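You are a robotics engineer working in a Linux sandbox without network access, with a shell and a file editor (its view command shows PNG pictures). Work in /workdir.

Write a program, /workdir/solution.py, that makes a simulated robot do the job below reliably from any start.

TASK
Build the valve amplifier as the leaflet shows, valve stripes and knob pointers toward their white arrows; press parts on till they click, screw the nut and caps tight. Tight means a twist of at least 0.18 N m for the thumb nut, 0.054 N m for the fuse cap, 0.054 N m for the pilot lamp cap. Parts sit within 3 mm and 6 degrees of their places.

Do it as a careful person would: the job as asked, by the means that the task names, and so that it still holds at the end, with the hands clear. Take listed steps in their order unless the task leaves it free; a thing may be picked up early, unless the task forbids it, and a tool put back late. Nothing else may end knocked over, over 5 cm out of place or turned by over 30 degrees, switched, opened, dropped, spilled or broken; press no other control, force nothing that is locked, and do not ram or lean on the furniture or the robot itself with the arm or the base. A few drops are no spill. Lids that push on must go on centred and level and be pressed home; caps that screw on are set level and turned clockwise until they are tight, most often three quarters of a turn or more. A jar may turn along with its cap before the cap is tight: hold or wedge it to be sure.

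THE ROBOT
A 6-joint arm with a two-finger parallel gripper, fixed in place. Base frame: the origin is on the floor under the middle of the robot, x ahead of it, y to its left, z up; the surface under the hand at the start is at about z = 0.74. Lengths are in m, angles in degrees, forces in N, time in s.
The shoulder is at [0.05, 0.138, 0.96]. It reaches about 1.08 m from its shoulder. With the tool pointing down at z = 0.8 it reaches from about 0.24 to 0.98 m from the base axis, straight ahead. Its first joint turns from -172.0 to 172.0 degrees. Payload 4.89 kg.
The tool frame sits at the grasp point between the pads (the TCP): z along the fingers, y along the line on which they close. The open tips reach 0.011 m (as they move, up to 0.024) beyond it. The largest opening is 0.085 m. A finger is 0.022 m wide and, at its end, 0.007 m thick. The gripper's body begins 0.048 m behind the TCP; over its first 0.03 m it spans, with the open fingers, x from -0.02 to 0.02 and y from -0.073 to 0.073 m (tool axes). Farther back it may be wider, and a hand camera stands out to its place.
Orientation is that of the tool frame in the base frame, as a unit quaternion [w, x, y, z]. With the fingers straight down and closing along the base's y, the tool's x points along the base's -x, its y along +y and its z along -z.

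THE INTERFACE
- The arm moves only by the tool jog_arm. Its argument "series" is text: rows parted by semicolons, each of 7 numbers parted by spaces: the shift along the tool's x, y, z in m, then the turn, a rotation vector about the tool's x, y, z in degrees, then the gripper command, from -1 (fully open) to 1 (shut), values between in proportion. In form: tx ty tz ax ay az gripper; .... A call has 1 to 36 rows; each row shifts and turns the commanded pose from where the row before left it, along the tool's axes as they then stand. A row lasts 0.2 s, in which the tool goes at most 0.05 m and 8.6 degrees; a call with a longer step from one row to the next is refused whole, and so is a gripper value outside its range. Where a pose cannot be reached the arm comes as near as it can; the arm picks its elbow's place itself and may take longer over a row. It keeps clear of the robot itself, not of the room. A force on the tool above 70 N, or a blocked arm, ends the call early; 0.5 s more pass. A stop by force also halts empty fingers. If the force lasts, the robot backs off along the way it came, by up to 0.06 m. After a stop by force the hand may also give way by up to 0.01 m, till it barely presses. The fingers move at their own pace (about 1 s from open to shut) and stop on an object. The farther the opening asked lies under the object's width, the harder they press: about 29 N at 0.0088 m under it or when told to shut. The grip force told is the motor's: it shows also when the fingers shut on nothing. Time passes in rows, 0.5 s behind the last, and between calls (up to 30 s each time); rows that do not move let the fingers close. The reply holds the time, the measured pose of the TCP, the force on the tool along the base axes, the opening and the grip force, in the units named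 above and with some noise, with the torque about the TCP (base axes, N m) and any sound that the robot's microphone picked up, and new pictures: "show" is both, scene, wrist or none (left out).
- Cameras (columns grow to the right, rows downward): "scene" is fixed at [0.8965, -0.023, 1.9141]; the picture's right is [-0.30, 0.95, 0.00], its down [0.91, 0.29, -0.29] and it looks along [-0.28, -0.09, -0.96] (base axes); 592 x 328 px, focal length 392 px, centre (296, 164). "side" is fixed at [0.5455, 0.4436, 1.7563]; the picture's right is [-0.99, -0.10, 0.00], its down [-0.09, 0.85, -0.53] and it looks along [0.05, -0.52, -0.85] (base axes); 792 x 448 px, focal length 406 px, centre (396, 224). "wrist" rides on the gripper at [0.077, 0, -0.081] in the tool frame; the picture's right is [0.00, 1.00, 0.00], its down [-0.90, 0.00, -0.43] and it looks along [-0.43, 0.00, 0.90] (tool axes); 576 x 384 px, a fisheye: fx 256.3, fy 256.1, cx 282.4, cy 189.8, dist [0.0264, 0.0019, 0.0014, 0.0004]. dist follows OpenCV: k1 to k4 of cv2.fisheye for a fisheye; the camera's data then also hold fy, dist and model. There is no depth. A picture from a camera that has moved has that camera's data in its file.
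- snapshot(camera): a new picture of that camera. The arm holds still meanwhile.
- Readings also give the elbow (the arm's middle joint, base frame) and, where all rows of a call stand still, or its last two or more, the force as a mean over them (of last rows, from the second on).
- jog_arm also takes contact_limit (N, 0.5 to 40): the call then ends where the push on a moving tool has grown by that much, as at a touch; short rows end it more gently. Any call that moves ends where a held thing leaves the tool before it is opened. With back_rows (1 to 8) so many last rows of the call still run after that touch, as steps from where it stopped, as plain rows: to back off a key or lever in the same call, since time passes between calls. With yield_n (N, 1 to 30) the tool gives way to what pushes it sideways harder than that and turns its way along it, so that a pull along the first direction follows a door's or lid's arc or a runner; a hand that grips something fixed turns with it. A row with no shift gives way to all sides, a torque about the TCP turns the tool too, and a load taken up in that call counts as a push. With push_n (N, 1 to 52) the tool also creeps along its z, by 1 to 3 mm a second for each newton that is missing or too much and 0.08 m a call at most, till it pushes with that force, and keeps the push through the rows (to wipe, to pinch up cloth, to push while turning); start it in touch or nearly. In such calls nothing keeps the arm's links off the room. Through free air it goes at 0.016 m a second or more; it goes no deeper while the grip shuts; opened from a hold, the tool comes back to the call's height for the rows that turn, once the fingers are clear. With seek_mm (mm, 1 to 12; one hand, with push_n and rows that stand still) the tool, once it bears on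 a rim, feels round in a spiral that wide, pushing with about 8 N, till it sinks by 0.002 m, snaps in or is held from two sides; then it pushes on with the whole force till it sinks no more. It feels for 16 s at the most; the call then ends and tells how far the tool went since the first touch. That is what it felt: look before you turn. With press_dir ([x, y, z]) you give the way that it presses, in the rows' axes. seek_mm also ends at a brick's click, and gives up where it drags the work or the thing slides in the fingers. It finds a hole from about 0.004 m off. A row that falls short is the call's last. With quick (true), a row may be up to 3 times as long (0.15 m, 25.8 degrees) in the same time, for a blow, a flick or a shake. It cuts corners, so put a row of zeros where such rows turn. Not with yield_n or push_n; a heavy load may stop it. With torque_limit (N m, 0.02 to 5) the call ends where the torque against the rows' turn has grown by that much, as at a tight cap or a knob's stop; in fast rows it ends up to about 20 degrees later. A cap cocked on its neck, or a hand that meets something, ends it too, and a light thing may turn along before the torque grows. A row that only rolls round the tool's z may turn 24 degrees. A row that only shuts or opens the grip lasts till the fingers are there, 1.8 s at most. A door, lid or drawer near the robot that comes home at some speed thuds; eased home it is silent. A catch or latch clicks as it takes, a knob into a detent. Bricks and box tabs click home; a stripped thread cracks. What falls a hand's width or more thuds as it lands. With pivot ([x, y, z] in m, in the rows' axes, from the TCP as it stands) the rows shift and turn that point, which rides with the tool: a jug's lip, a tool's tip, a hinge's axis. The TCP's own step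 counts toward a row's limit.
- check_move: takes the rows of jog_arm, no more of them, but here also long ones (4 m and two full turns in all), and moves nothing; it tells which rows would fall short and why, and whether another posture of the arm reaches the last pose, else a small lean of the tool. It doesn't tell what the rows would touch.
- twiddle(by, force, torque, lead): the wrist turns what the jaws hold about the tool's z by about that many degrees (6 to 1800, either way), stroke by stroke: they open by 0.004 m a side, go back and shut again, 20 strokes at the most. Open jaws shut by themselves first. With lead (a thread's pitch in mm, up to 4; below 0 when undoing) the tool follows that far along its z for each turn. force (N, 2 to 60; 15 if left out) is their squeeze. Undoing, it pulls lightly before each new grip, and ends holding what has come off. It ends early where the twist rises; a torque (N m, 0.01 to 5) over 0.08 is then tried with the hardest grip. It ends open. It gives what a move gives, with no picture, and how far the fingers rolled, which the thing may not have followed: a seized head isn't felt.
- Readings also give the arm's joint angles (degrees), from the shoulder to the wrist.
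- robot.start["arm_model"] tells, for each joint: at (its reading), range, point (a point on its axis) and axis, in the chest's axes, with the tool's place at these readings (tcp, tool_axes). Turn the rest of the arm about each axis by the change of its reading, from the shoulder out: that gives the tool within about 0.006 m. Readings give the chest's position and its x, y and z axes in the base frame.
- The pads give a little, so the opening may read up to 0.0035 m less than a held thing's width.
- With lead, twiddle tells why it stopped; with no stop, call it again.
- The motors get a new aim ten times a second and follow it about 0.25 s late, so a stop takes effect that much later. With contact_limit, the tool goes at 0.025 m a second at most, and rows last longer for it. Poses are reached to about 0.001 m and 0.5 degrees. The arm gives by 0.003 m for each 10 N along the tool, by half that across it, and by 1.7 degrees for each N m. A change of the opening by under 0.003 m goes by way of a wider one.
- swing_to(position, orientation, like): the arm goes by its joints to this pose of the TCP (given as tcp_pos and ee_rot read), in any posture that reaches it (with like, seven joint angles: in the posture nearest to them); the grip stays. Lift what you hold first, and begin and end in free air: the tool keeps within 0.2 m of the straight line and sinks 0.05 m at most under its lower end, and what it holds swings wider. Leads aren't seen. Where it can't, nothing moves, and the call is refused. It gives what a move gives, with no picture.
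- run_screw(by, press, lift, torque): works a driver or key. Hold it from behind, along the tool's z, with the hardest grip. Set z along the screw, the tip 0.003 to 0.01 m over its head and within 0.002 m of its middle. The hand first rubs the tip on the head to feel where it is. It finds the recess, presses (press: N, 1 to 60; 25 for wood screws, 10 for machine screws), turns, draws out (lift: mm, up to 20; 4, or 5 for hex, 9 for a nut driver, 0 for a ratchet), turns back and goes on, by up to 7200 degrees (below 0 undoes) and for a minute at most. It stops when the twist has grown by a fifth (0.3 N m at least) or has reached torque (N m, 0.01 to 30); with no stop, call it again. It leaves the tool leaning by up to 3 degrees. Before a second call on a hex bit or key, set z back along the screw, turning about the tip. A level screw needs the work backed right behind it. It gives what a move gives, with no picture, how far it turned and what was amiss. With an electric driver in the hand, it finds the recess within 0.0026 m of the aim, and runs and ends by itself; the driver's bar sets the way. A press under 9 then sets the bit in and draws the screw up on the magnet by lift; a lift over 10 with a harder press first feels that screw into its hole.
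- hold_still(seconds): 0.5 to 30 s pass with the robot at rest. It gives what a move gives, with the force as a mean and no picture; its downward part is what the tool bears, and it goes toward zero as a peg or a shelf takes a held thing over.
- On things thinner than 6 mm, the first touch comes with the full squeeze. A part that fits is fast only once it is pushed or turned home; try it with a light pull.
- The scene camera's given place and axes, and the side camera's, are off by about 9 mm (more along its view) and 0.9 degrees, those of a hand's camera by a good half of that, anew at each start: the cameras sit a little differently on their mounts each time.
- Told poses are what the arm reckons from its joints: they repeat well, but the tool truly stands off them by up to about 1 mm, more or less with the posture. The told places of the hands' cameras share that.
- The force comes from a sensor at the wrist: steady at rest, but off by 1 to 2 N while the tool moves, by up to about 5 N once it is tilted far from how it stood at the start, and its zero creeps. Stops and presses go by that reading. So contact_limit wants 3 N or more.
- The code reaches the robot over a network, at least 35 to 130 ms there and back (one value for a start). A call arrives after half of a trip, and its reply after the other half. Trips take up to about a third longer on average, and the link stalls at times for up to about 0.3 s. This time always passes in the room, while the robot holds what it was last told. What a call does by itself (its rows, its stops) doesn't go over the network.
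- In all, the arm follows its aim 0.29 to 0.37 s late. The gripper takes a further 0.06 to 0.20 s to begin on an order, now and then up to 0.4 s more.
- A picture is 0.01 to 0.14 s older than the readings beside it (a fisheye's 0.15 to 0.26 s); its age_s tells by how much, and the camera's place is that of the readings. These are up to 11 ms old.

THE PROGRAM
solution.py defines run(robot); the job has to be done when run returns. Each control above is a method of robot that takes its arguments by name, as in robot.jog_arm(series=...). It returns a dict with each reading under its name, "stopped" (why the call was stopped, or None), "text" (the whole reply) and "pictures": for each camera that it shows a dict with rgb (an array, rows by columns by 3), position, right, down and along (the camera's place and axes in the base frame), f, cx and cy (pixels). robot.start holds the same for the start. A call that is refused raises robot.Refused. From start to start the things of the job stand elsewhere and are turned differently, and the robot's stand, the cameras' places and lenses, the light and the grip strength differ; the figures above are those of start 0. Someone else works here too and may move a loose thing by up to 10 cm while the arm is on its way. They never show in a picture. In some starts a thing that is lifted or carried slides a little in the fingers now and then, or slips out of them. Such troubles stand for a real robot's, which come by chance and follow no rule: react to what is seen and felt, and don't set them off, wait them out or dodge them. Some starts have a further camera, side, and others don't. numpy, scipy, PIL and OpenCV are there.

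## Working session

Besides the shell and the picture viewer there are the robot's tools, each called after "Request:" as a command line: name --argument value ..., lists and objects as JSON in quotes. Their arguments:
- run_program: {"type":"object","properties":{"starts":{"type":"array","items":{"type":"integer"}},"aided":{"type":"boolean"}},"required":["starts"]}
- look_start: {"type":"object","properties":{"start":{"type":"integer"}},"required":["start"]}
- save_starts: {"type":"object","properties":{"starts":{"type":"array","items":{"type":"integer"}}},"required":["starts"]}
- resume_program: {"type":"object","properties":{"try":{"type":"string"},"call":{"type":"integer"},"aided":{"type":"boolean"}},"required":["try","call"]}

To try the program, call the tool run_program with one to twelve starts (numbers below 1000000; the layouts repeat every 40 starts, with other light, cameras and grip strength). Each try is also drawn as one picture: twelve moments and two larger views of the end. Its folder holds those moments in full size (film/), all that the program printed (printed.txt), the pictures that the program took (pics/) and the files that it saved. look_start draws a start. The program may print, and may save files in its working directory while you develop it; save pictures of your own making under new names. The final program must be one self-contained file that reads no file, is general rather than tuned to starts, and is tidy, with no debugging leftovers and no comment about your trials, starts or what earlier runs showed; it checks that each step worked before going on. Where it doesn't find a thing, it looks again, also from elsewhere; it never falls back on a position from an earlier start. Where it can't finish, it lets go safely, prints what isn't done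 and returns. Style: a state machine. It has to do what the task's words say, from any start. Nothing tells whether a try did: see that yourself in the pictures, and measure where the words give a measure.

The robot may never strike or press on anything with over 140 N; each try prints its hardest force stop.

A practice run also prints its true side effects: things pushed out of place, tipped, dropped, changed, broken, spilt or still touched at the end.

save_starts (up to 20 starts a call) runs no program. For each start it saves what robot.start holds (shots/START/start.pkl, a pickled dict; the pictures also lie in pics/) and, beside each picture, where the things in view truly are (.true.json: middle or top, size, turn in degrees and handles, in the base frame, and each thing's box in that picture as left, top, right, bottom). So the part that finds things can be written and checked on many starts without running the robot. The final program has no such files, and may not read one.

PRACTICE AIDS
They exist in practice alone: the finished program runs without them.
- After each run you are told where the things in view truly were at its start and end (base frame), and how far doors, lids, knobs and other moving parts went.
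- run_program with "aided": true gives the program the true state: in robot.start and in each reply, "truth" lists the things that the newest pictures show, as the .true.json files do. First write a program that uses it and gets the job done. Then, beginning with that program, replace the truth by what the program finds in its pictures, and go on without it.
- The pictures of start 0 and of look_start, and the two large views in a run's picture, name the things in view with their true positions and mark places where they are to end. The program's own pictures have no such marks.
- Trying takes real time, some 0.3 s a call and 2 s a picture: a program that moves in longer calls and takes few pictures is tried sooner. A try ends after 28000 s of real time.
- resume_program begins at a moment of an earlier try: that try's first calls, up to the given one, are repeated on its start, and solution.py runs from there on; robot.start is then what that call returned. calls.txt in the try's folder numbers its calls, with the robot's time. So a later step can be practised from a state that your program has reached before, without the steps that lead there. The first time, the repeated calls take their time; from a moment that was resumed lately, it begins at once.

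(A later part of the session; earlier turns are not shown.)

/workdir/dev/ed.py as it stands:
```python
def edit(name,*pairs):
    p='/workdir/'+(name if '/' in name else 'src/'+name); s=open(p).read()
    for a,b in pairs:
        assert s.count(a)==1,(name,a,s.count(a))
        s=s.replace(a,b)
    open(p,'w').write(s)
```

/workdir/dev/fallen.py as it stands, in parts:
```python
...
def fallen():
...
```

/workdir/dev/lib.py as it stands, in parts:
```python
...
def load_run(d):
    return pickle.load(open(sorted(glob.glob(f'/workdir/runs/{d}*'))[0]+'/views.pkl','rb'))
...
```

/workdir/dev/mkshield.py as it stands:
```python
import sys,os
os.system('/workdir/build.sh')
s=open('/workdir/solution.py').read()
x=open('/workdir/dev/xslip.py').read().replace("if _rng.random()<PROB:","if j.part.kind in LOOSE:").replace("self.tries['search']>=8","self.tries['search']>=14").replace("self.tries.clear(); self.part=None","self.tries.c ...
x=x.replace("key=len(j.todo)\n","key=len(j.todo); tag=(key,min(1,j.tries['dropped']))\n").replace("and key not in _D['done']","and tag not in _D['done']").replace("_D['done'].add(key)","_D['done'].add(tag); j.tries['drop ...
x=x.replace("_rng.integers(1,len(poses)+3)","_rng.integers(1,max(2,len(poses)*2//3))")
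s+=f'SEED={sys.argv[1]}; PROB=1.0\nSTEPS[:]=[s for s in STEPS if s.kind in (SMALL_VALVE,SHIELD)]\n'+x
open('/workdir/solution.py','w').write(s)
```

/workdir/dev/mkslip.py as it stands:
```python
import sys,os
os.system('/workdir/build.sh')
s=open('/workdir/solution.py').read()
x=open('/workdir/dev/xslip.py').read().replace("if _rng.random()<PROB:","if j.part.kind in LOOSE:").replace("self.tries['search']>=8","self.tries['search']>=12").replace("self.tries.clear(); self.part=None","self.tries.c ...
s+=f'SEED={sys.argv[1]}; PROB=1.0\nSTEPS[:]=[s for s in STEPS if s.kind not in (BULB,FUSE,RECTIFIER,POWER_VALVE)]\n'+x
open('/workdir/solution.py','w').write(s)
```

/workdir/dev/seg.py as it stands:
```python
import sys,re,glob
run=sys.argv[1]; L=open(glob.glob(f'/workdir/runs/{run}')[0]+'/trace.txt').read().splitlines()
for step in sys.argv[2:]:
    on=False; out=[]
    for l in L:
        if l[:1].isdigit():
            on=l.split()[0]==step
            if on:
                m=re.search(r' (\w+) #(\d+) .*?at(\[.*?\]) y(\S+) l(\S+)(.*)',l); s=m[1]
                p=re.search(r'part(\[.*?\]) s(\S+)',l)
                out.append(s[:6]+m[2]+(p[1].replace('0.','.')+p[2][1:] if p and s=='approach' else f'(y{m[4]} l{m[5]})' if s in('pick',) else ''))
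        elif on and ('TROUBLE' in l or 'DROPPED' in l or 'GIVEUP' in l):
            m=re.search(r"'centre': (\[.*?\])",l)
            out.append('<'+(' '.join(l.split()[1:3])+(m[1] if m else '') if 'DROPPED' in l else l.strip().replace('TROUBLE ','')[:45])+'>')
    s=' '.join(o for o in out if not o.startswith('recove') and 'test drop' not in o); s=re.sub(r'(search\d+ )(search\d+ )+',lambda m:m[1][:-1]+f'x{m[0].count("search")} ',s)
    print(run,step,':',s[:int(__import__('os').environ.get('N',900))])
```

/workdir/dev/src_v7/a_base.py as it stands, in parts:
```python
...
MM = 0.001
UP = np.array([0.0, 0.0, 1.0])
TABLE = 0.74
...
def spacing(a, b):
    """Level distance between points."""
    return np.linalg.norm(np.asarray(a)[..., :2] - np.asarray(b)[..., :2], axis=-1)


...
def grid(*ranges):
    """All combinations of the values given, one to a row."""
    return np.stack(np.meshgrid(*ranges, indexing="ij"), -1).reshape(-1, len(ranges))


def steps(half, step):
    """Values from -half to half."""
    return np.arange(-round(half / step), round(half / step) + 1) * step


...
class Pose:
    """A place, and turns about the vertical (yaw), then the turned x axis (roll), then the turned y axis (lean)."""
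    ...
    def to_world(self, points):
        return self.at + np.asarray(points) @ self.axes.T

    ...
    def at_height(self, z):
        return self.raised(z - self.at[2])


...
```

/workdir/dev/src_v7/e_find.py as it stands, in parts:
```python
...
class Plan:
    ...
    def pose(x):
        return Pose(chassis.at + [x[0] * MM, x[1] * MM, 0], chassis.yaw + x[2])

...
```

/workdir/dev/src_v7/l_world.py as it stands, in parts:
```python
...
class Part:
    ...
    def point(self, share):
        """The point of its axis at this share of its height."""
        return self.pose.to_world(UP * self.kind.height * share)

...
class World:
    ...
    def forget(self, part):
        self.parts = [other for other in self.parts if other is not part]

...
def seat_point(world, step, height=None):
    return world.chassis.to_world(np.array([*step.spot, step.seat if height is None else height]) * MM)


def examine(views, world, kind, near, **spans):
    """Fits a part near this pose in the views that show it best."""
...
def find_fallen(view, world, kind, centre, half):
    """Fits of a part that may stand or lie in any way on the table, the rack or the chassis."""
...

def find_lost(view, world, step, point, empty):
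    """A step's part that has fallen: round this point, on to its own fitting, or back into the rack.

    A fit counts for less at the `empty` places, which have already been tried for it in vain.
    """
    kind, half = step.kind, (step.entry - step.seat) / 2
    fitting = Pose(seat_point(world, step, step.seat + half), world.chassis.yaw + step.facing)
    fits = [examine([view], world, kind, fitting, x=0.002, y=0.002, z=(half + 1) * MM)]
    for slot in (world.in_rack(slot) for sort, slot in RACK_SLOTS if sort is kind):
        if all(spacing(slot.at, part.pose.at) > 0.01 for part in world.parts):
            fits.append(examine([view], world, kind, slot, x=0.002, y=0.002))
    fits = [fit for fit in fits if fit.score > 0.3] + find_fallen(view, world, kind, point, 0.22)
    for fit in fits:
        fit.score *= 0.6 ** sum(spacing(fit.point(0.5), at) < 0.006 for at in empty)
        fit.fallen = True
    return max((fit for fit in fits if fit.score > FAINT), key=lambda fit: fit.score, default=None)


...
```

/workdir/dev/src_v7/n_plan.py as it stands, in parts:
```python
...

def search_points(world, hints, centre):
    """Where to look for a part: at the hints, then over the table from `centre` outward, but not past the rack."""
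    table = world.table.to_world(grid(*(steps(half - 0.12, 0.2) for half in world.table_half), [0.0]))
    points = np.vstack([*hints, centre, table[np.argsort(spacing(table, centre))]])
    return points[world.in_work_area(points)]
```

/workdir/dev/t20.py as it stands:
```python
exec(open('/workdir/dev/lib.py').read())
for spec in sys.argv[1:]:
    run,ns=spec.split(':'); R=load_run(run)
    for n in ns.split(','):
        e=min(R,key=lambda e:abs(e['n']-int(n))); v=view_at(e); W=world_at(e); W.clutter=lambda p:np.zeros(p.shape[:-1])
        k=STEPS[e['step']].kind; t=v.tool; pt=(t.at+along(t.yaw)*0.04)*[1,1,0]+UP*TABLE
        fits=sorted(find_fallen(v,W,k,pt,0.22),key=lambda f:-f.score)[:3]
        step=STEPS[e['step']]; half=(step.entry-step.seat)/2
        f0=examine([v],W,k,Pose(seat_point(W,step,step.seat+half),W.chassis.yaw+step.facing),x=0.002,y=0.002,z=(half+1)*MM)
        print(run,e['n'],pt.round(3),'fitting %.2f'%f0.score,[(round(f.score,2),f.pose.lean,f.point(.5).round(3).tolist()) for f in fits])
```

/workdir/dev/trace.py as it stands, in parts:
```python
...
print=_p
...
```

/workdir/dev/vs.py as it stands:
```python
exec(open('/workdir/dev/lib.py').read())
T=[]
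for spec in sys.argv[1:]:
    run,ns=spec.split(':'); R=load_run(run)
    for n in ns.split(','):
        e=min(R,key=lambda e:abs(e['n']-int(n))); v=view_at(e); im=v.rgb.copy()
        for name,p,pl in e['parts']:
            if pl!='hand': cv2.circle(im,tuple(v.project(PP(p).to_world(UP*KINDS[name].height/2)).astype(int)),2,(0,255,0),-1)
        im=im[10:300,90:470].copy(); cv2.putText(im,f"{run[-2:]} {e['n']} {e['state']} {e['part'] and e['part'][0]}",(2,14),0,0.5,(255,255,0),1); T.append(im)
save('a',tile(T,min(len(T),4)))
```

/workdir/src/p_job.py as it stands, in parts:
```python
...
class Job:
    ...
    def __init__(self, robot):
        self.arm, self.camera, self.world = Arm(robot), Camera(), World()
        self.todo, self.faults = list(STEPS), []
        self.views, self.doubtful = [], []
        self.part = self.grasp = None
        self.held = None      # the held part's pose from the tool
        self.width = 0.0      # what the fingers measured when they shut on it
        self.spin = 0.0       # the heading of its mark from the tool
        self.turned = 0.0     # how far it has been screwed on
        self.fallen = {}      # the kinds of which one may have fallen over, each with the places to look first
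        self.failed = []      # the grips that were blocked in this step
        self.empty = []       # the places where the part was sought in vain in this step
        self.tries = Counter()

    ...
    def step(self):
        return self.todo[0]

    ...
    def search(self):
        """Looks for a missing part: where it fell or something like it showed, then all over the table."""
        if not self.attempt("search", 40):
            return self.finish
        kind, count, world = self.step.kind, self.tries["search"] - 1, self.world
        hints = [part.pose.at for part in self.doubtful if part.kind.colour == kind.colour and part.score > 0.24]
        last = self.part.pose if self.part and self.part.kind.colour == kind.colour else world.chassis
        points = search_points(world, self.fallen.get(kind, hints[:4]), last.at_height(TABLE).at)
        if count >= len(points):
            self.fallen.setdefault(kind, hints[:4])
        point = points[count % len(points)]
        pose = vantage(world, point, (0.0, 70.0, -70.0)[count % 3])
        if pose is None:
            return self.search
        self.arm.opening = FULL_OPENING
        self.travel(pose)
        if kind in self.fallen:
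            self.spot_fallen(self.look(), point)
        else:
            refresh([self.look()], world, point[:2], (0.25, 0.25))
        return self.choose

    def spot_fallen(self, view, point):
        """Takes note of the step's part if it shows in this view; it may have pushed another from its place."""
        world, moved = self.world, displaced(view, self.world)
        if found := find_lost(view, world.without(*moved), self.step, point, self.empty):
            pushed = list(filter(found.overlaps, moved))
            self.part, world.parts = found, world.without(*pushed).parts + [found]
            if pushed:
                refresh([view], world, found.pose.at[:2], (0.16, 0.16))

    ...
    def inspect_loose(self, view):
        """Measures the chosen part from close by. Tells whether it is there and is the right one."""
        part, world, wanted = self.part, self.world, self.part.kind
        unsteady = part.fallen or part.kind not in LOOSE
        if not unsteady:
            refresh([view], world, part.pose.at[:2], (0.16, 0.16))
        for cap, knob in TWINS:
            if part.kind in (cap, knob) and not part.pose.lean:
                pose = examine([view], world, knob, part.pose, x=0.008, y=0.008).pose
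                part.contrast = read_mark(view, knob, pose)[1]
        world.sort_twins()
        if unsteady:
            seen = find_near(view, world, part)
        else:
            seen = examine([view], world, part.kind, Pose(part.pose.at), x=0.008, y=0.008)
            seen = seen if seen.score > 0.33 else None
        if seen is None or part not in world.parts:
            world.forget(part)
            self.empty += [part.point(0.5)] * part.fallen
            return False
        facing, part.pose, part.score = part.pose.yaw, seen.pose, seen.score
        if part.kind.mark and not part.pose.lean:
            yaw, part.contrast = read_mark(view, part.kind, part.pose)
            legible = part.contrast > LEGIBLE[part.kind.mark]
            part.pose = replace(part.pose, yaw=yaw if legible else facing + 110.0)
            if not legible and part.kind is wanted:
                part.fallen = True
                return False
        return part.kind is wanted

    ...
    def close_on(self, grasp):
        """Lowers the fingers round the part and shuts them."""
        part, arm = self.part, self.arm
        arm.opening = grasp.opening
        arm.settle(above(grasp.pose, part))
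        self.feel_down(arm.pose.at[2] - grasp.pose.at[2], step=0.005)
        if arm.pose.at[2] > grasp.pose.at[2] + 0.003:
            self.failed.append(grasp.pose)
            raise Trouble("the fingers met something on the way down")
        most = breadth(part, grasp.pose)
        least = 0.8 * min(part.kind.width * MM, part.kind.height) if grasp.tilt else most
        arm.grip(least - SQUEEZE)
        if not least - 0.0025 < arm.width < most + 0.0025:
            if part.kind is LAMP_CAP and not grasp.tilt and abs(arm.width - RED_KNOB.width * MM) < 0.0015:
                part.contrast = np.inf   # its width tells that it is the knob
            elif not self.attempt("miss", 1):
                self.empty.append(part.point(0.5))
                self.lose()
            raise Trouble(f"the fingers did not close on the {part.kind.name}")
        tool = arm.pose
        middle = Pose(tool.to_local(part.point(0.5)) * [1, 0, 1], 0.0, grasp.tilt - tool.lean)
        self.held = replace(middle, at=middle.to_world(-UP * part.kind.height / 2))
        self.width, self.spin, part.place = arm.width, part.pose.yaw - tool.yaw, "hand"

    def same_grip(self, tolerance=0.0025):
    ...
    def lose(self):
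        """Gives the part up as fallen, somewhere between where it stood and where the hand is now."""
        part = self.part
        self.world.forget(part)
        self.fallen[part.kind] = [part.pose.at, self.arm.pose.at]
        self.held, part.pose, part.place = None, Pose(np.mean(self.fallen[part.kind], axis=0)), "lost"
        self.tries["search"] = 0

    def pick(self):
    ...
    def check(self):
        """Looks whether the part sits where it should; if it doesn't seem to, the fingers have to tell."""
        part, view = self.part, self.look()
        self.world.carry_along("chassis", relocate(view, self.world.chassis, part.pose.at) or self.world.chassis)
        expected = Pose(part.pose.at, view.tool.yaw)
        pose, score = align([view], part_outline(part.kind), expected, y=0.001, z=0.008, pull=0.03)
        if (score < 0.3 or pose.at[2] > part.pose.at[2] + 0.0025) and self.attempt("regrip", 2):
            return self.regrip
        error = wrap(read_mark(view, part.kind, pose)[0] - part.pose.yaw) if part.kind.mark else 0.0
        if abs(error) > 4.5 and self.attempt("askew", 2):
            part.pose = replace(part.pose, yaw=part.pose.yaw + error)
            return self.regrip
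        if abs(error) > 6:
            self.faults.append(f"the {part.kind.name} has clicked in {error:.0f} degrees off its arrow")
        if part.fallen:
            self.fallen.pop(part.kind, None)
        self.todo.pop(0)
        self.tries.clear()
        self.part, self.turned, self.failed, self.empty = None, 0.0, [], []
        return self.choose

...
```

Request:
run_program --starts '[91,87,89,45,58,66]' --aided true

```text
start 91: the program ran to its end; ended at 502 s after 212 calls; force stops 0; side effects: none; picture: runs/042_start91/film.png
truly, at the start (base frame, m): amplifier chassis middle [0.678, -0.185, 0.793], turned -89.0 degrees; ring transformer middle [0.643, -0.401, 0.755], turned -90.0 degrees; clamping washer middle [0.51, 0.168, 0.773], turned -66.0 degrees; fuse middle [0.536, 0.109, 0.768], turned -66.0 degrees; rectifier valve middle [0.484, 0.227, 0.802], turned -46.0 degrees; power valve middle [0.572, 0.195, 0.794], turned -81.0 degrees; power valve middle [0.547, 0.254, 0.794], turned -36.0 degrees; small valve middle [0.624, 0.078, 0.783], turned -91.0 degrees; small valve middle [0.561, 0.051, 0.783], turned -56.0 degrees; valve shield middle [0.382, -0.587, 0.772], turned 167.0 degrees; valve shield middle [0.831, -0.684, 0.772], turned -92.0 degrees; can capacitor middle [0.54, -0.435, 0.765], turned -76.0 degrees; can capacitor middle [0.721, -0.562, 0.765], turned 77.0 degrees; red knob middle [0.503, -0.504, 0.75], turned -29.0 degrees; cream knob middle [0.49, -0.052, 0.75], turned -116.0 degrees; cream knob middle [0.848, -0.549, 0.75], turned 85.0 degrees
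truly, at the end (base frame, m): amplifier chassis middle [0.678, -0.185, 0.793], turned -89.0 degrees; ring transformer middle [0.643, -0.401, 0.755], turned -90.0 degrees; clamping washer middle [0.51, 0.168, 0.773], turned -66.0 degrees; fuse middle [0.536, 0.109, 0.768], turned -66.0 degrees; rectifier valve middle [0.484, 0.227, 0.802], turned -46.0 degrees; power valve middle [0.572, 0.195, 0.794], turned -81.0 degrees; power valve middle [0.547, 0.254, 0.794], turned -36.0 degrees; small valve middle [0.679, -0.309, 0.821], turned -88.0 degrees; small valve middle [0.677, -0.241, 0.821], turned -88.0 degrees; valve shield middle [0.677, -0.241, 0.829], turned 162.0 degrees; valve shield middle [0.679, -0.309, 0.829], turned 106.0 degrees; can capacitor middle [0.539, -0.436, 0.765], turned -76.0 degrees; can capacitor middle [0.721, -0.562, 0.765], turned 77.0 degrees; red knob middle [0.503, -0.504, 0.75], turned -29.0 degrees; cream knob middle [0.49, -0.052, 0.75], turned -116.0 degrees; cream knob middle [0.848, -0.549, 0.75], turned 85.0 degrees
18shie:0z32 ok, 19shie:0z32 ok
left 0 []

start 87: the program ran to its end; ended at 508 s after 208 calls; force stops 0; side effects: none; picture: runs/042_start87/film.png
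truly, at the start (base frame, m): amplifier chassis middle [0.547, -0.033, 0.793], turned -179.0 degrees; ring transformer middle [0.646, -0.293, 0.755], turned -73.0 degrees; clamping washer middle [0.463, 0.254, 0.773], turned -66.0 degrees; fuse middle [0.489, 0.196, 0.768], turned -66.0 degrees; rectifier valve middle [0.437, 0.313, 0.802], turned -46.0 degrees; power valve middle [0.525, 0.282, 0.794], turned -81.0 degrees; power valve middle [0.499, 0.34, 0.794], turned -36.0 degrees; small valve middle [0.577, 0.165, 0.783], turned -91.0 degrees; small valve middle [0.515, 0.137, 0.783], turned -56.0 degrees; valve shield middle [0.544, -0.183, 0.772], turned -95.0 degrees; valve shield middle [0.54, -0.439, 0.772], turned -127.0 degrees; can capacitor middle [0.38, -0.422, 0.765], turned -93.0 degrees; can capacitor middle [0.591, -0.515, 0.765], turned -153.0 degrees; red knob middle [0.475, -0.276, 0.75], turned 126.0 degrees; cream knob middle [0.552, -0.377, 0.75], turned 3.0 degrees; cream knob middle [0.628, -0.454, 0.75], turned -157.0 degrees
truly, at the end (base frame, m): amplifier chassis middle [0.547, -0.033, 0.793], turned -179.0 degrees; ring transformer middle [0.646, -0.293, 0.755], turned -73.0 degrees; clamping washer middle [0.463, 0.254, 0.773], turned -66.0 degrees; fuse middle [0.489, 0.196, 0.768], turned -66.0 degrees; rectifier valve middle [0.437, 0.313, 0.802], turned -46.0 degrees; power valve middle [0.525, 0.282, 0.794], turned -81.0 degrees; power valve middle [0.499, 0.34, 0.794], turned -36.0 degrees; small valve middle [0.423, -0.034, 0.821], turned -178.0 degrees; small valve middle [0.491, -0.032, 0.821], turned -178.0 degrees; valve shield middle [0.491, -0.032, 0.829], turned -97.0 degrees; valve shield middle [0.423,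 -0.034, 0.829], turned -24.0 degrees; can capacitor middle [0.38, -0.422, 0.765], turned -93.0 degrees; can capacitor middle [0.591, -0.515, 0.765], turned -153.0 degrees; red knob middle [0.473, -0.29, 0.75], turned 137.0 degrees; cream knob middle [0.552, -0.377, 0.75], turned 3.0 degrees; cream knob middle [0.628, -0.454, 0.75], turned -157.0 degrees
18shie:90z20 ok, 19shie:0z32 ok
left 0 []

start 89: the program ran to its end; ended at 491 s after 198 calls; force stops 0; side effects: none; picture: runs/042_start89/film.png
truly, at the start (base frame, m): amplifier chassis middle [0.534, -0.23, 0.793], turned -167.0 degrees; ring transformer middle [0.339, -0.479, 0.755], turned -97.0 degrees; clamping washer middle [0.554, 0.083, 0.773], turned -83.0 degrees; rectifier valve middle [0.547, 0.146, 0.802], turned -63.0 degrees; power valve middle [0.622, 0.091, 0.794], turned -98.0 degrees; power valve middle [0.614, 0.154, 0.794], turned -53.0 degrees; small valve middle [0.637, -0.036, 0.783], turned -108.0 degrees; small valve middle [0.569, -0.044, 0.783], turned -73.0 degrees; valve shield middle [0.721, -0.477, 0.772], turned 79.0 degrees; valve shield middle [0.408, -0.65, 0.772], turned 20.0 degrees; can capacitor middle [0.644, -0.402, 0.765], turned 75.0 degrees; can capacitor middle [0.517, -0.441, 0.765], turned -43.0 degrees; red knob middle [0.428, -0.512, 0.75], turned 156.0 degrees; cream knob middle [0.534, -0.548, 0.75], turned -167.0 degrees; cream knob middle [0.56, -0.617, 0.75], turned -149.0 degrees; black knob middle [0.704, -0.413, 0.75], turned -45.0 degrees
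truly, at the end (base frame, m): amplifier chassis middle [0.534, -0.23, 0.793], turned -167.0 degrees; ring transformer middle [0.339, -0.479, 0.755], turned -97.0 degrees; clamping washer middle [0.554, 0.083, 0.773], turned -83.0 degrees; fuse middle [0.562, 0.019, 0.768], turned -83.0 degrees; rectifier valve middle [0.547, 0.146, 0.802], turned -63.0 degrees; power valve middle [0.622, 0.091, 0.794], turned -98.0 degrees; power valve middle [0.614, 0.154, 0.794], turned -53.0 degrees; small valve middle [0.413, -0.255, 0.821], turned -167.0 degrees; small valve middle [0.479, -0.24, 0.821], turned -168.0 degrees; valve shield middle [0.413, -0.255, 0.829], turned 82.0 degrees; valve shield middle [0.479, -0.24, 0.829], turned -84.0 degrees; can capacitor middle [0.644, -0.402, 0.765], turned 75.0 degrees; can capacitor middle [0.517, -0.441, 0.765], turned -43.0 degrees; red knob middle [0.428, -0.512, 0.75], turned 156.0 degrees; cream knob middle [0.534, -0.548, 0.75], turned -167.0 degrees; cream knob middle [0.557, -0.617, 0.75], turned -149.0 degrees
18shie:0z32 ok, 19shie:90z19 ok
left 0 []

start 45: the program ran to its end; ended at 642 s after 260 calls; force stops 0; side effects: none; picture: runs/042_start45/film.png
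truly, at the start (base frame, m): amplifier chassis middle [0.74, -0.249, 0.793], turned -92.0 degrees; ring transformer middle [0.676, -0.53, 0.755], turned -1.0 degrees; clamping washer middle [0.611, 0.087, 0.773], turned -56.0 degrees; fuse middle [0.646, 0.033, 0.768], turned -56.0 degrees; rectifier valve middle [0.575, 0.14, 0.802], turned -36.0 degrees; power valve middle [0.667, 0.124, 0.794], turned -71.0 degrees; power valve middle [0.632, 0.177, 0.794], turned -26.0 degrees; small valve middle [0.739, 0.018, 0.783], turned -81.0 degrees; small valve middle [0.682, -0.02, 0.783], turned -46.0 degrees; valve shield middle [0.56, -0.718, 0.772], turned 142.0 degrees; valve shield middle [0.873, -0.634, 0.772], turned 141.0 degrees; can capacitor middle [0.503, -0.355, 0.765], turned -19.0 degrees; can capacitor middle [0.48, -0.51, 0.765], turned 15.0 degrees; red knob middle [0.665, -0.675, 0.75], turned 107.0 degrees; cream knob middle [0.536, -0.593, 0.75], turned 99.0 degrees; cream knob middle [0.663, -0.454, 0.75], turned 25.0 degrees
truly, at the end (base frame, m): amplifier chassis middle [0.74, -0.25, 0.793], turned -92.0 degrees; ring transformer middle [0.676, -0.53, 0.755], turned -1.0 degrees; clamping washer middle [0.611, 0.087, 0.773], turned -56.0 degrees; fuse middle [0.646, 0.033, 0.768], turned -56.0 degrees; rectifier valve middle [0.575, 0.14, 0.802], turned -36.0 degrees; power valve middle [0.667, 0.124, 0.794], turned -71.0 degrees; power valve middle [0.632, 0.177, 0.794], turned -26.0 degrees; small valve middle [0.734, -0.373, 0.821], turned -92.0 degrees; small valve middle [0.736, -0.305, 0.821], turned -92.0 degrees; valve shield middle [0.736, -0.305, 0.829], turned 137.0 degrees; valve shield middle [0.734, -0.373, 0.829],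 turned -177.0 degrees; can capacitor middle [0.503, -0.355, 0.765], turned -19.0 degrees; can capacitor middle [0.48, -0.51, 0.765], turned 15.0 degrees; red knob middle [0.665, -0.675, 0.75], turned 107.0 degrees; cream knob middle [0.536, -0.593, 0.75], turned 99.0 degrees; cream knob middle [0.663, -0.454, 0.75], turned 25.0 degrees
18shie:0z32 ok, 19shie:90z20 ok
left 0 []

start 58: the program ran to its end; ended at 771 s after 284 calls; force stops 0; side effects: none; picture: runs/042_start58/film.png
truly, at the start (base frame, m): amplifier chassis middle [0.557, -0.128, 0.793], turned 164.0 degrees; ring transformer middle [0.869, -0.465, 0.755], turned 43.0 degrees; clamping washer middle [0.684, 0.206, 0.773], turned -90.0 degrees; fuse middle [0.684, 0.142, 0.768], turned -90.0 degrees; rectifier valve middle [0.684, 0.27, 0.802], turned -70.0 degrees; power valve middle [0.752, 0.206, 0.794], turned -105.0 degrees; power valve middle [0.752, 0.27, 0.794], turned -60.0 degrees; small valve middle [0.752, 0.078, 0.783], turned -115.0 degrees; small valve middle [0.684, 0.078, 0.783], turned -80.0 degrees; valve shield middle [0.78, -0.545, 0.772], turned -14.0 degrees; valve shield middle [0.564, -0.458, 0.772], turned -178.0 degrees; can capacitor middle [0.52, -0.545, 0.765], turned 144.0 degrees; can capacitor middle [0.726, -0.474, 0.765], turned 130.0 degrees; red knob middle [0.634, -0.302, 0.75], turned 118.0 degrees; cream knob middle [0.653, -0.417, 0.75], turned -81.0 degrees; cream knob middle [0.78, -0.249, 0.75], turned -104.0 degrees
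truly, at the end (base frame, m): amplifier chassis middle [0.557, -0.128, 0.793], turned 164.0 degrees; ring transformer middle [0.869, -0.465, 0.755], turned 43.0 degrees; clamping washer middle [0.684, 0.206, 0.773], turned -90.0 degrees; rectifier valve middle [0.684, 0.27, 0.802], turned -70.0 degrees; power valve middle [0.752, 0.206, 0.794], turned -105.0 degrees; power valve middle [0.752, 0.27, 0.794], turned -60.0 degrees; small valve middle [0.438, -0.092, 0.821], turned 164.0 degrees; small valve middle [0.503, -0.111, 0.821], turned 164.0 degrees; valve shield middle [0.438, -0.092, 0.829], turned -49.0 degrees; valve shield middle [0.311, -0.362, 0.76], turned 99.0 degrees; can capacitor middle [0.52, -0.545, 0.765], turned 144.0 degrees; can capacitor middle [0.726, -0.474, 0.765], turned 130.0 degrees; red knob middle [0.634, -0.302, 0.75], turned 118.0 degrees; cream knob middle [0.653, -0.417, 0.75], turned -81.0 degrees; cream knob middle [0.78, -0.249, 0.75], turned -104.0 degrees; black knob middle [0.629, -0.476, 0.75], turned -174.0 degrees
18shie:89z20 FAIL, 19shie:90z20 ok
left 0 []

start 66: the program ran to its end; ended at 430 s after 171 calls; force stops 0; side effects: none; picture: runs/042_start66/film.png
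truly, at the start (base frame, m): amplifier chassis middle [0.732, -0.055, 0.793], turned -90.0 degrees; ring transformer middle [0.642, -0.464, 0.755], turned 157.0 degrees; clamping washer middle [0.598, 0.312, 0.773], turned -112.0 degrees; rectifier valve middle [0.622, 0.371, 0.802], turned -92.0 degrees; power valve middle [0.661, 0.286, 0.794], turned -127.0 degrees; power valve middle [0.685, 0.345, 0.794], turned -82.0 degrees; small valve middle [0.612, 0.167, 0.783], turned -137.0 degrees; small valve middle [0.55, 0.193, 0.783], turned -102.0 degrees; valve shield middle [0.66, -0.377, 0.772], turned 150.0 degrees; valve shield middle [0.725, -0.485, 0.772], turned 117.0 degrees; can capacitor middle [0.566, -0.113, 0.765], turned -149.0 degrees; can capacitor middle [0.809, -0.544, 0.765], turned 166.0 degrees; red knob middle [0.667, -0.293, 0.75], turned 5.0 degrees; cream knob middle [0.487, -0.478, 0.75], turned -85.0 degrees; cream knob middle [0.77, -0.297, 0.75], turned 147.0 degrees; black knob middle [0.565, -0.343, 0.75], turned 22.0 degrees
truly, at the end (base frame, m): amplifier chassis middle [0.732, -0.055, 0.793], turned -91.0 degrees; ring transformer middle [0.642, -0.464, 0.755], turned 157.0 degrees; clamping washer middle [0.598, 0.312, 0.773], turned -112.0 degrees; rectifier valve middle [0.622, 0.371, 0.802], turned -92.0 degrees; power valve middle [0.661, 0.286, 0.794], turned -127.0 degrees; power valve middle [0.685, 0.345, 0.794], turned -82.0 degrees; small valve middle [0.729, -0.179, 0.821], turned -91.0 degrees; small valve middle [0.73, -0.111, 0.821], turned -90.0 degrees; valve shield middle [0.709, -0.389, 0.76], turned 87.0 degrees; valve shield middle [0.73, -0.111, 0.829], turned -124.0 degrees; can capacitor middle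 [0.566, -0.113, 0.765], turned -149.0 degrees; can capacitor middle [0.809, -0.544, 0.765], turned 166.0 degrees; red knob middle [0.664, -0.293, 0.75], turned 5.0 degrees; cream knob middle [0.487, -0.478, 0.75], turned -85.0 degrees; cream knob middle [0.788, -0.291, 0.75], turned 158.0 degrees; black knob middle [0.565, -0.343, 0.75], turned 22.0 degrees
18shie:90z20 ok, 19nodrop FAIL
left 0 []
```

```bash
cd /workdir && for s in 91 87 89 45; do N=700 python3 dev/seg.py 042_start$s 2 3 | cut -c12-; done 2>&1 | head -0; for s in 58 66; do grep -c . runs/042_start$s/trace.txt; N=1500 python3 dev/seg.py 042_start$s 18 19; done; python3 - <<'E'
exec(open('/workdir/dev/lib.py').read())
for r in ('042_start58','042_start66'):
    print(r,[(e['n'],e['state'][:2]) for e in load_run(r) if e['step']>=18])
E
```

```text
215
042_start58 18 : approa67[.564 -.459 .740].78 pick69(y-92 l0) aim75 <18shie:89z20 {'name':[0.311, -0.362, 0.76]> search80x3 approa86[.631 -.220 .861].34 approa88[.645 -.218 .861].41 pick90(y-135 l45) <the fingers did not close on the shield> approa96[.646 -.219 .861].35 pick98(y-135 l45) <the fingers did not close on the shield> search105 approa107[.621 -.208 .861].26 approa109[.646 -.215 .861].36 pick111(y-15 l45) <the fingers did not close on the shield> search116 approa118[.622 -.207 .861].25 approa120[.643 -.214 .861].35 pick122(y-15 l45) <the fingers did not close on the shield> search129 approa131[.621 -.206 .861].25 approa133[.643 -.212 .861].35 pick135(y-15 l45) <the fingers did not close on the shield> search140 approa142[.621 -.207 .861].25 approa144[.644 -.212 .861].35 pick146(y-15 l45) <the fingers did not close on the shield> search151 approa153[.622 -.206 .861].24 approa155[.643 -.213 .861].35 pick157(y-15 l45) <the fingers did not close on the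 shield> search163 approa165[.622 -.207 .861].25 approa167[.643 -.215 .861].35 pick169(y-15 l45) <the fingers did not close on the shield> search176 approa178[.621 -.206 .861].24 approa180[.646 -.215 .861].36 pick182(y-15 l45) <the fingers did not close on the shield> search187 approa189[.623 -.206 .861].26 approa191[.646 -.215 .861].35 pick193(y-15 l45) <the fingers did not close on the shield> finish196 <GIVEUP>
042_start58 19 : approa197[.773 .296 .740].52 approa199[.779 -.545 .740].50 pick201(y45 l0) aim205 <19shie:90z20 {'name':[0.666, -0.343, 0.76]> search210 approa212[.654 -.380 .760].28 pick214(y-104 l-0) set_do220 approa227[.533 -.388 .760].43 pick230(y33 l45) set_do234 approa239[.560 -.370 .740].45 pick241(y33 l-0) aim245 <19shie:90z20 {'name':[0.509, -0.312, 0.76]> search250 approa252[.530 -.287 .760].46 pick254(y44 l-45) set_do260 approa266[.495 -.325 .740].45 pick268(y41 l0) aim272 insert274 press279 releas280 check282
136
042_start66 18 : approa66[.659 -.377 .740].68 pick68(y14 l-0) aim72 <18shie:90z20 {'name':[0.706, -0.444, 0.76]> search77 approa79[.733 -.109 .812].40 approa81[.725 -.486 .740].58 pick83(y-30 l0) aim87 <18shie:90z20 {'name':[0.709, -0.389, 0.76]> search92 approa94[.707 -.253 .760].43 pick96(y73 l0) set_do100 approa106[.554 -.199 .760].51 pick108(y75 l-45) set_do114 approa120[.535 -.245 .740].42 pick122(y74 l0) aim128 insert130 press133 releas134 check136
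042_start66 19 : search137 approa139[.597 -.311 .740].43 search141x8 approa157[.601 -.292 .740].48 search159x6 finish169 <GIVEUP>
042_start58 [(69, 'ap'), (82, 'se'), (84, 'se'), (86, 'se'), (88, 'ap'), (90, 'ap'), (98, 'ap'), (107, 'se'), (109, 'ap'), (111, 'ap'), (118, 'se'), (120, 'ap'), (122, 'ap'), (131, 'se'), (133, 'ap'), (135, 'ap'), (142, 'se'), (144, 'ap'), (146, 'ap'), (153, 'se'), (155, 'ap'), (157, 'ap'), (165, 'se'), (167, 'ap'), (169, 'ap'), (178, 'se'), (180, 'ap'), (182, 'ap'), (189, 'se'), (191, 'ap'), (193, 'ap'), (199, 'ap'), (201, 'ap'), (212, 'se'), (214, 'ap'), (230, 'ap'), (241, 'ap'), (252, 'se'), (254, 'ap'), (268, 'ap'), (274, 'ai'), (283, 'ch')]
042_start66 [(68, 'ap'), (79, 'se'), (81, 'ap'), (83, 'ap'), (94, 'se'), (96, 'ap'), (108, 'ap'), (122, 'ap'), (130, 'ai'), (137, 'ch'), (139, 'se'), (141, 'ap'), (143, 'se'), (145, 'se'), (147, 'se'), (149, 'se'), (151, 'se'), (153, 'se'), (155, 'se'), (157, 'se'), (159, 'ap'), (161, 'se'), (163, 'se'), (165, 'se'), (167, 'se'), (169, 'se')]
```

```bash
cd /workdir && python3 dev/vs.py 042_start58:82,86,90,107 042_start66:79,139,141,159; python3 dev/t20.py 042_start58:82,84,86 042_start66:79,139,143,145,147,149
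```

```text
042_start58 82 [ 0.565 -0.459  0.74 ] fitting 0.00 [(0.16, np.float64(90.0), [0.652, -0.23, 0.816]), (0.12, np.float64(90.0), [0.641, -0.238, 0.816]), (0.11, np.float64(90.0), [0.639, -0.251, 0.816])]
042_start58 84 [ 0.524 -0.227  0.74 ] fitting 0.05 [(0.16, np.float64(90.0), [0.638, -0.211, 0.816]), (0.16, np.float64(0.0), [0.591, -0.248, 0.829]), (0.15, np.float64(90.0), [0.642, -0.212, 0.816])]
042_start58 86 [ 0.545 -0.343  0.74 ] fitting 0.00 [(0.34, np.float64(180.0), [0.631, -0.22, 0.829]), (0.2, np.float64(90.0), [0.64, -0.222, 0.816]), (0.2, np.float64(90.0), [0.639, -0.222, 0.816])]
042_start66 79 [ 0.659 -0.377  0.74 ] fitting 0.40 [(0.32, np.float64(90.0), [0.704, -0.445, 0.76]), (0.32, np.float64(90.0), [0.704, -0.446, 0.76]), (0.3, np.float64(90.0), [0.704, -0.446, 0.76])]
042_start66 139 [ 0.838 -0.195  0.74 ] fitting 0.14 [(0.38, np.float64(90.0), [0.708, -0.388, 0.76]), (0.38, np.float64(90.0), [0.708, -0.388, 0.76]), (0.36, np.float64(90.0), [0.709, -0.383, 0.76])]
042_start66 143 [ 0.914 -0.068  0.74 ] fitting 0.00 [(0.18, np.float64(90.0), [0.798, 0.036, 0.816]), (0.17, np.float64(90.0), [0.781, 0.05, 0.816]), (0.16, np.float64(90.0), [0.782, 0.05, 0.816])]
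042_start66 145 [ 0.812 -0.294  0.74 ] fitting 0.08 [(0.34, np.float64(90.0), [0.707, -0.384, 0.76]), (0.3, np.float64(90.0), [0.704, -0.4, 0.76]), (0.29, np.float64(90.0), [0.702, -0.391, 0.76])]
042_start66 147 [ 0.653 -0.517  0.74 ] fitting 0.00 [(0.41, np.float64(90.0), [0.707, -0.389, 0.76]), (0.41, np.float64(90.0), [0.707, -0.389, 0.76]), (0.37, np.float64(90.0), [0.707, -0.389, 0.76])]
042_start66 149 [ 0.597 -0.311  0.74 ] fitting 0.39 [(0.35, np.float64(90.0), [0.707, -0.389, 0.76]), (0.35, np.float64(90.0), [0.707, -0.389, 0.76]), (0.31, np.float64(90.0), [0.707, -0.389, 0.76])]
```

View /workdir/v/a.png

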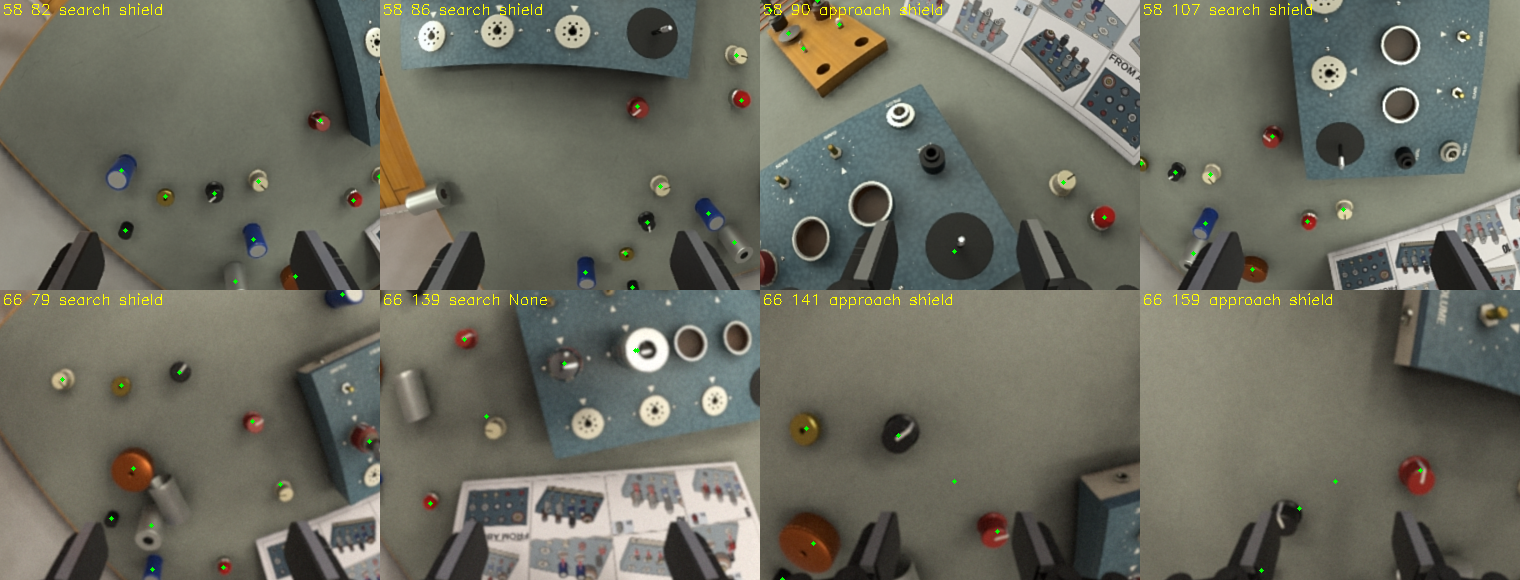

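```bash
cd /workdir && python3 - <<'E'
exec(open('/workdir/dev/ed.py').read())
edit('p_job.py',
('''        self.empty = []       # the places where the part was sought in vain in this step
''','''        self.sighted = []     # the places where a fallen part seemed to lie, since the fingers last held something
'''),
('''        hints = [part.pose.at for part in self.doubtful if part.kind.colour == kind.colour and part.score > 0.24]
        last = self.part.pose if self.part and self.part.kind.colour == kind.colour else world.chassis
        points = search_points(world, self.fallen.get(kind, hints[:4]), last.at_height(TABLE).at)
        if count >= len(points):
            self.fallen.setdefault(kind, hints[:4])
''','''        alike = [part.pose.at for part in self.doubtful if part.kind.colour == kind.colour and part.score > 0.24]
        last = self.part.pose if self.part and self.part.kind.colour == kind.colour else world.chassis
        hints = self.fallen.get(kind, [*alike[:4], last.at])
        points = search_points(world, hints)
        if count >= len(points):
            self.fallen[kind] = hints
'''),
('''self.step, point, self.empty):
''','''self.step, point, self.sighted):
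            self.sighted.append(found.point(0.5))
'''),
('''            world.forget(part)
            self.empty += [part.point(0.5)] * part.fallen
            return False
''','''            world.forget(part)
            if part.fallen:
                self.lose()
            return False
'''),
('''                self.empty.append(part.point(0.5))
''',''),
('''        self.width, self.spin, part.place = arm.width, part.pose.yaw - tool.yaw, "hand"
''','''        self.width, self.spin, self.sighted, part.place = arm.width, part.pose.yaw - tool.yaw, [], "hand"
'''),
('''        """Gives the part up as fallen, somewhere between where it stood and where the hand is now."""
        part = self.part
        self.world.forget(part)
        self.fallen[part.kind] = [part.pose.at, self.arm.pose.at]
        self.held, part.pose, part.place = None, Pose(np.mean(self.fallen[part.kind], axis=0)), "lost"
        self.tries["search"] = 0
''','''        """Gives the part up as fallen between where it stood and the hand; after a mere sighting the search goes on."""
        part, hand = self.part, self.arm.pose.at
        self.world.forget(part)
        self.held, part.place = None, "lost"
        if not self.sighted:
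            self.fallen[part.kind] = [part.pose.at, hand, (part.pose.at + hand) / 2]
            self.tries["search"] = 0
'''),
('''        if part.fallen:
            self.fallen.pop(part.kind, None)
''',''),
('''        self.part, self.turned, self.failed, self.empty = None, 0.0, [], []
''','''        self.part, self.turned, self.failed = None, 0.0, []
'''))
edit('n_plan.py',('''def search_points(world, hints, centre):
    """Where to look for a part: at the hints, then over the table from `centre` outward, but not past the rack."""
    table = world.table.to_world(grid(*(steps(half - 0.12, 0.2) for half in world.table_half), [0.0]))
    points = np.vstack([*hints, centre, table[np.argsort(spacing(table, centre))]])
''','''def search_points(world, hints):
    """Where to look for a part: at the hints, then over the table from the last one outward, but not past the rack."""
    table = world.table.to_world(grid(*(steps(half - 0.12, 0.2) for half in world.table_half), [0.0]))
    points = np.vstack([*hints, table[np.argsort(spacing(table, hints[-1]))]]) * [1, 1, 0] + UP * TABLE
'''))
edit('l_world.py',('''def find_lost(view, world, step, point, empty):
    """A step's part that has fallen: round this point, on to its own fitting, or back into the rack.

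    A fit counts for less at the `empty` places, which have already been tried for it in vain.
    """
    kind, half = step.kind, (step.entry - step.seat) / 2
    fitting = Pose(seat_point(world, step, step.seat + half), world.chassis.yaw + step.facing)
    fits = [examine([view], world, kind, fitting, x=0.002, y=0.002, z=(half + 1) * MM)]
''','''def find_lost(view, world, step, point, tried, window=0.22):
    """A step's part that has fallen round this point, perhaps on to its own fitting or back into the rack.

    A fit counts for less at the places that have already been `tried` for it in vain.
    """
    kind, half, fits = step.kind, (step.entry - step.seat) / 2, []
    fitting = Pose(seat_point(world, step, step.seat + half), world.chassis.yaw + step.facing)
    if spacing(fitting.at, point) < window:
        fits.append(examine([view], world, kind, fitting, x=0.002, y=0.002, z=(half + 1) * MM))
'''),('''find_fallen(view, world, kind, point, 0.22)
''','''find_fallen(view, world, kind, point, window)
'''),('''        fit.score *= 0.6 ** sum(spacing(fit.point(0.5), at) < 0.006 for at in empty)
''','''        fit.score *= 0.7 ** sum(spacing(fit.point(0.5), at) < 0.5 * kind.radius for at in tried)
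'''))
E
grep -n 'empty' src/*.py; awk 'length>120{print FILENAME": "FNR}' src/*.py; sed -i "s/self.failed=\[\]; self.empty=\[\]/self.failed=[]; self.sighted=[]/" dev/mkslip.py dev/mkshield.py; sed -n 146,200p src/p_job.py
```

```text
    def choose(self):
        """Picks the part for the next step, the likeliest and nearest of its kind."""
        if not self.todo:
            return self.finish
        self.world.sort_twins()
        parts = [part for part in self.world.parts if part.kind is self.step.kind and part.place in ("loose", "rack")]
        if not parts or self.part and self.part.place == "lost" and self.tries["search"] < 6:
            return self.search
        if self.part not in parts:
            self.part = max(parts, key=lambda part: (min(part.score, 0.5), -np.hypot(*part.pose.at[:2])))
        return self.approach

    def search(self):
        """Looks for a missing part: where it fell or something like it showed, then all over the table."""
        if not self.attempt("search", 40):
            return self.finish
        kind, count, world = self.step.kind, self.tries["search"] - 1, self.world
        alike = [part.pose.at for part in self.doubtful if part.kind.colour == kind.colour and part.score > 0.24]
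        last = self.part.pose if self.part and self.part.kind.colour == kind.colour else world.chassis
        hints = self.fallen.get(kind, [*alike[:4], last.at])
        points = search_points(world, hints)
        if count >= len(points):
            self.fallen[kind] = hints
        point = points[count % len(points)]
        pose = vantage(world, point, (0.0, 70.0, -70.0)[count % 3])
        if pose is None:
            return self.search
        self.arm.opening = FULL_OPENING
        self.travel(pose)
        if kind in self.fallen:
            self.spot_fallen(self.look(), point)
        else:
            refresh([self.look()], world, point[:2], (0.25, 0.25))
        return self.choose

    def spot_fallen(self, view, point):
        """Takes note of the step's part if it shows in this view; it may have pushed another from its place."""
        world, moved = self.world, displaced(view, self.world)
        if found := find_lost(view, world.without(*moved), self.step, point, self.sighted):
            self.sighted.append(found.point(0.5))
            pushed = list(filter(found.overlaps, moved))
            self.part, world.parts = found, world.without(*pushed).parts + [found]
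            if pushed:
                refresh([view], world, found.pose.at[:2], (0.16, 0.16))

    def approach(self):
        """Goes over the part and looks at it and at what stands round it."""
        if not self.attempt("approach", 32):
            return self.finish
        part, arm = self.part, self.arm
        grasp = plan_grasp(self.world, part, self.step, arm.pose, self.failed)
        if grasp is None:
            return self.make_room
        self.hover(grasp)
```

```bash
cd /workdir && sed -i 's/< 0.5 \* kind.radius for at in tried/< 0.008 for at in tried/' src/l_world.py && python3 dev/mkslip.py 7 && python3 -m py_compile solution.py
```

```text
(no output)
```

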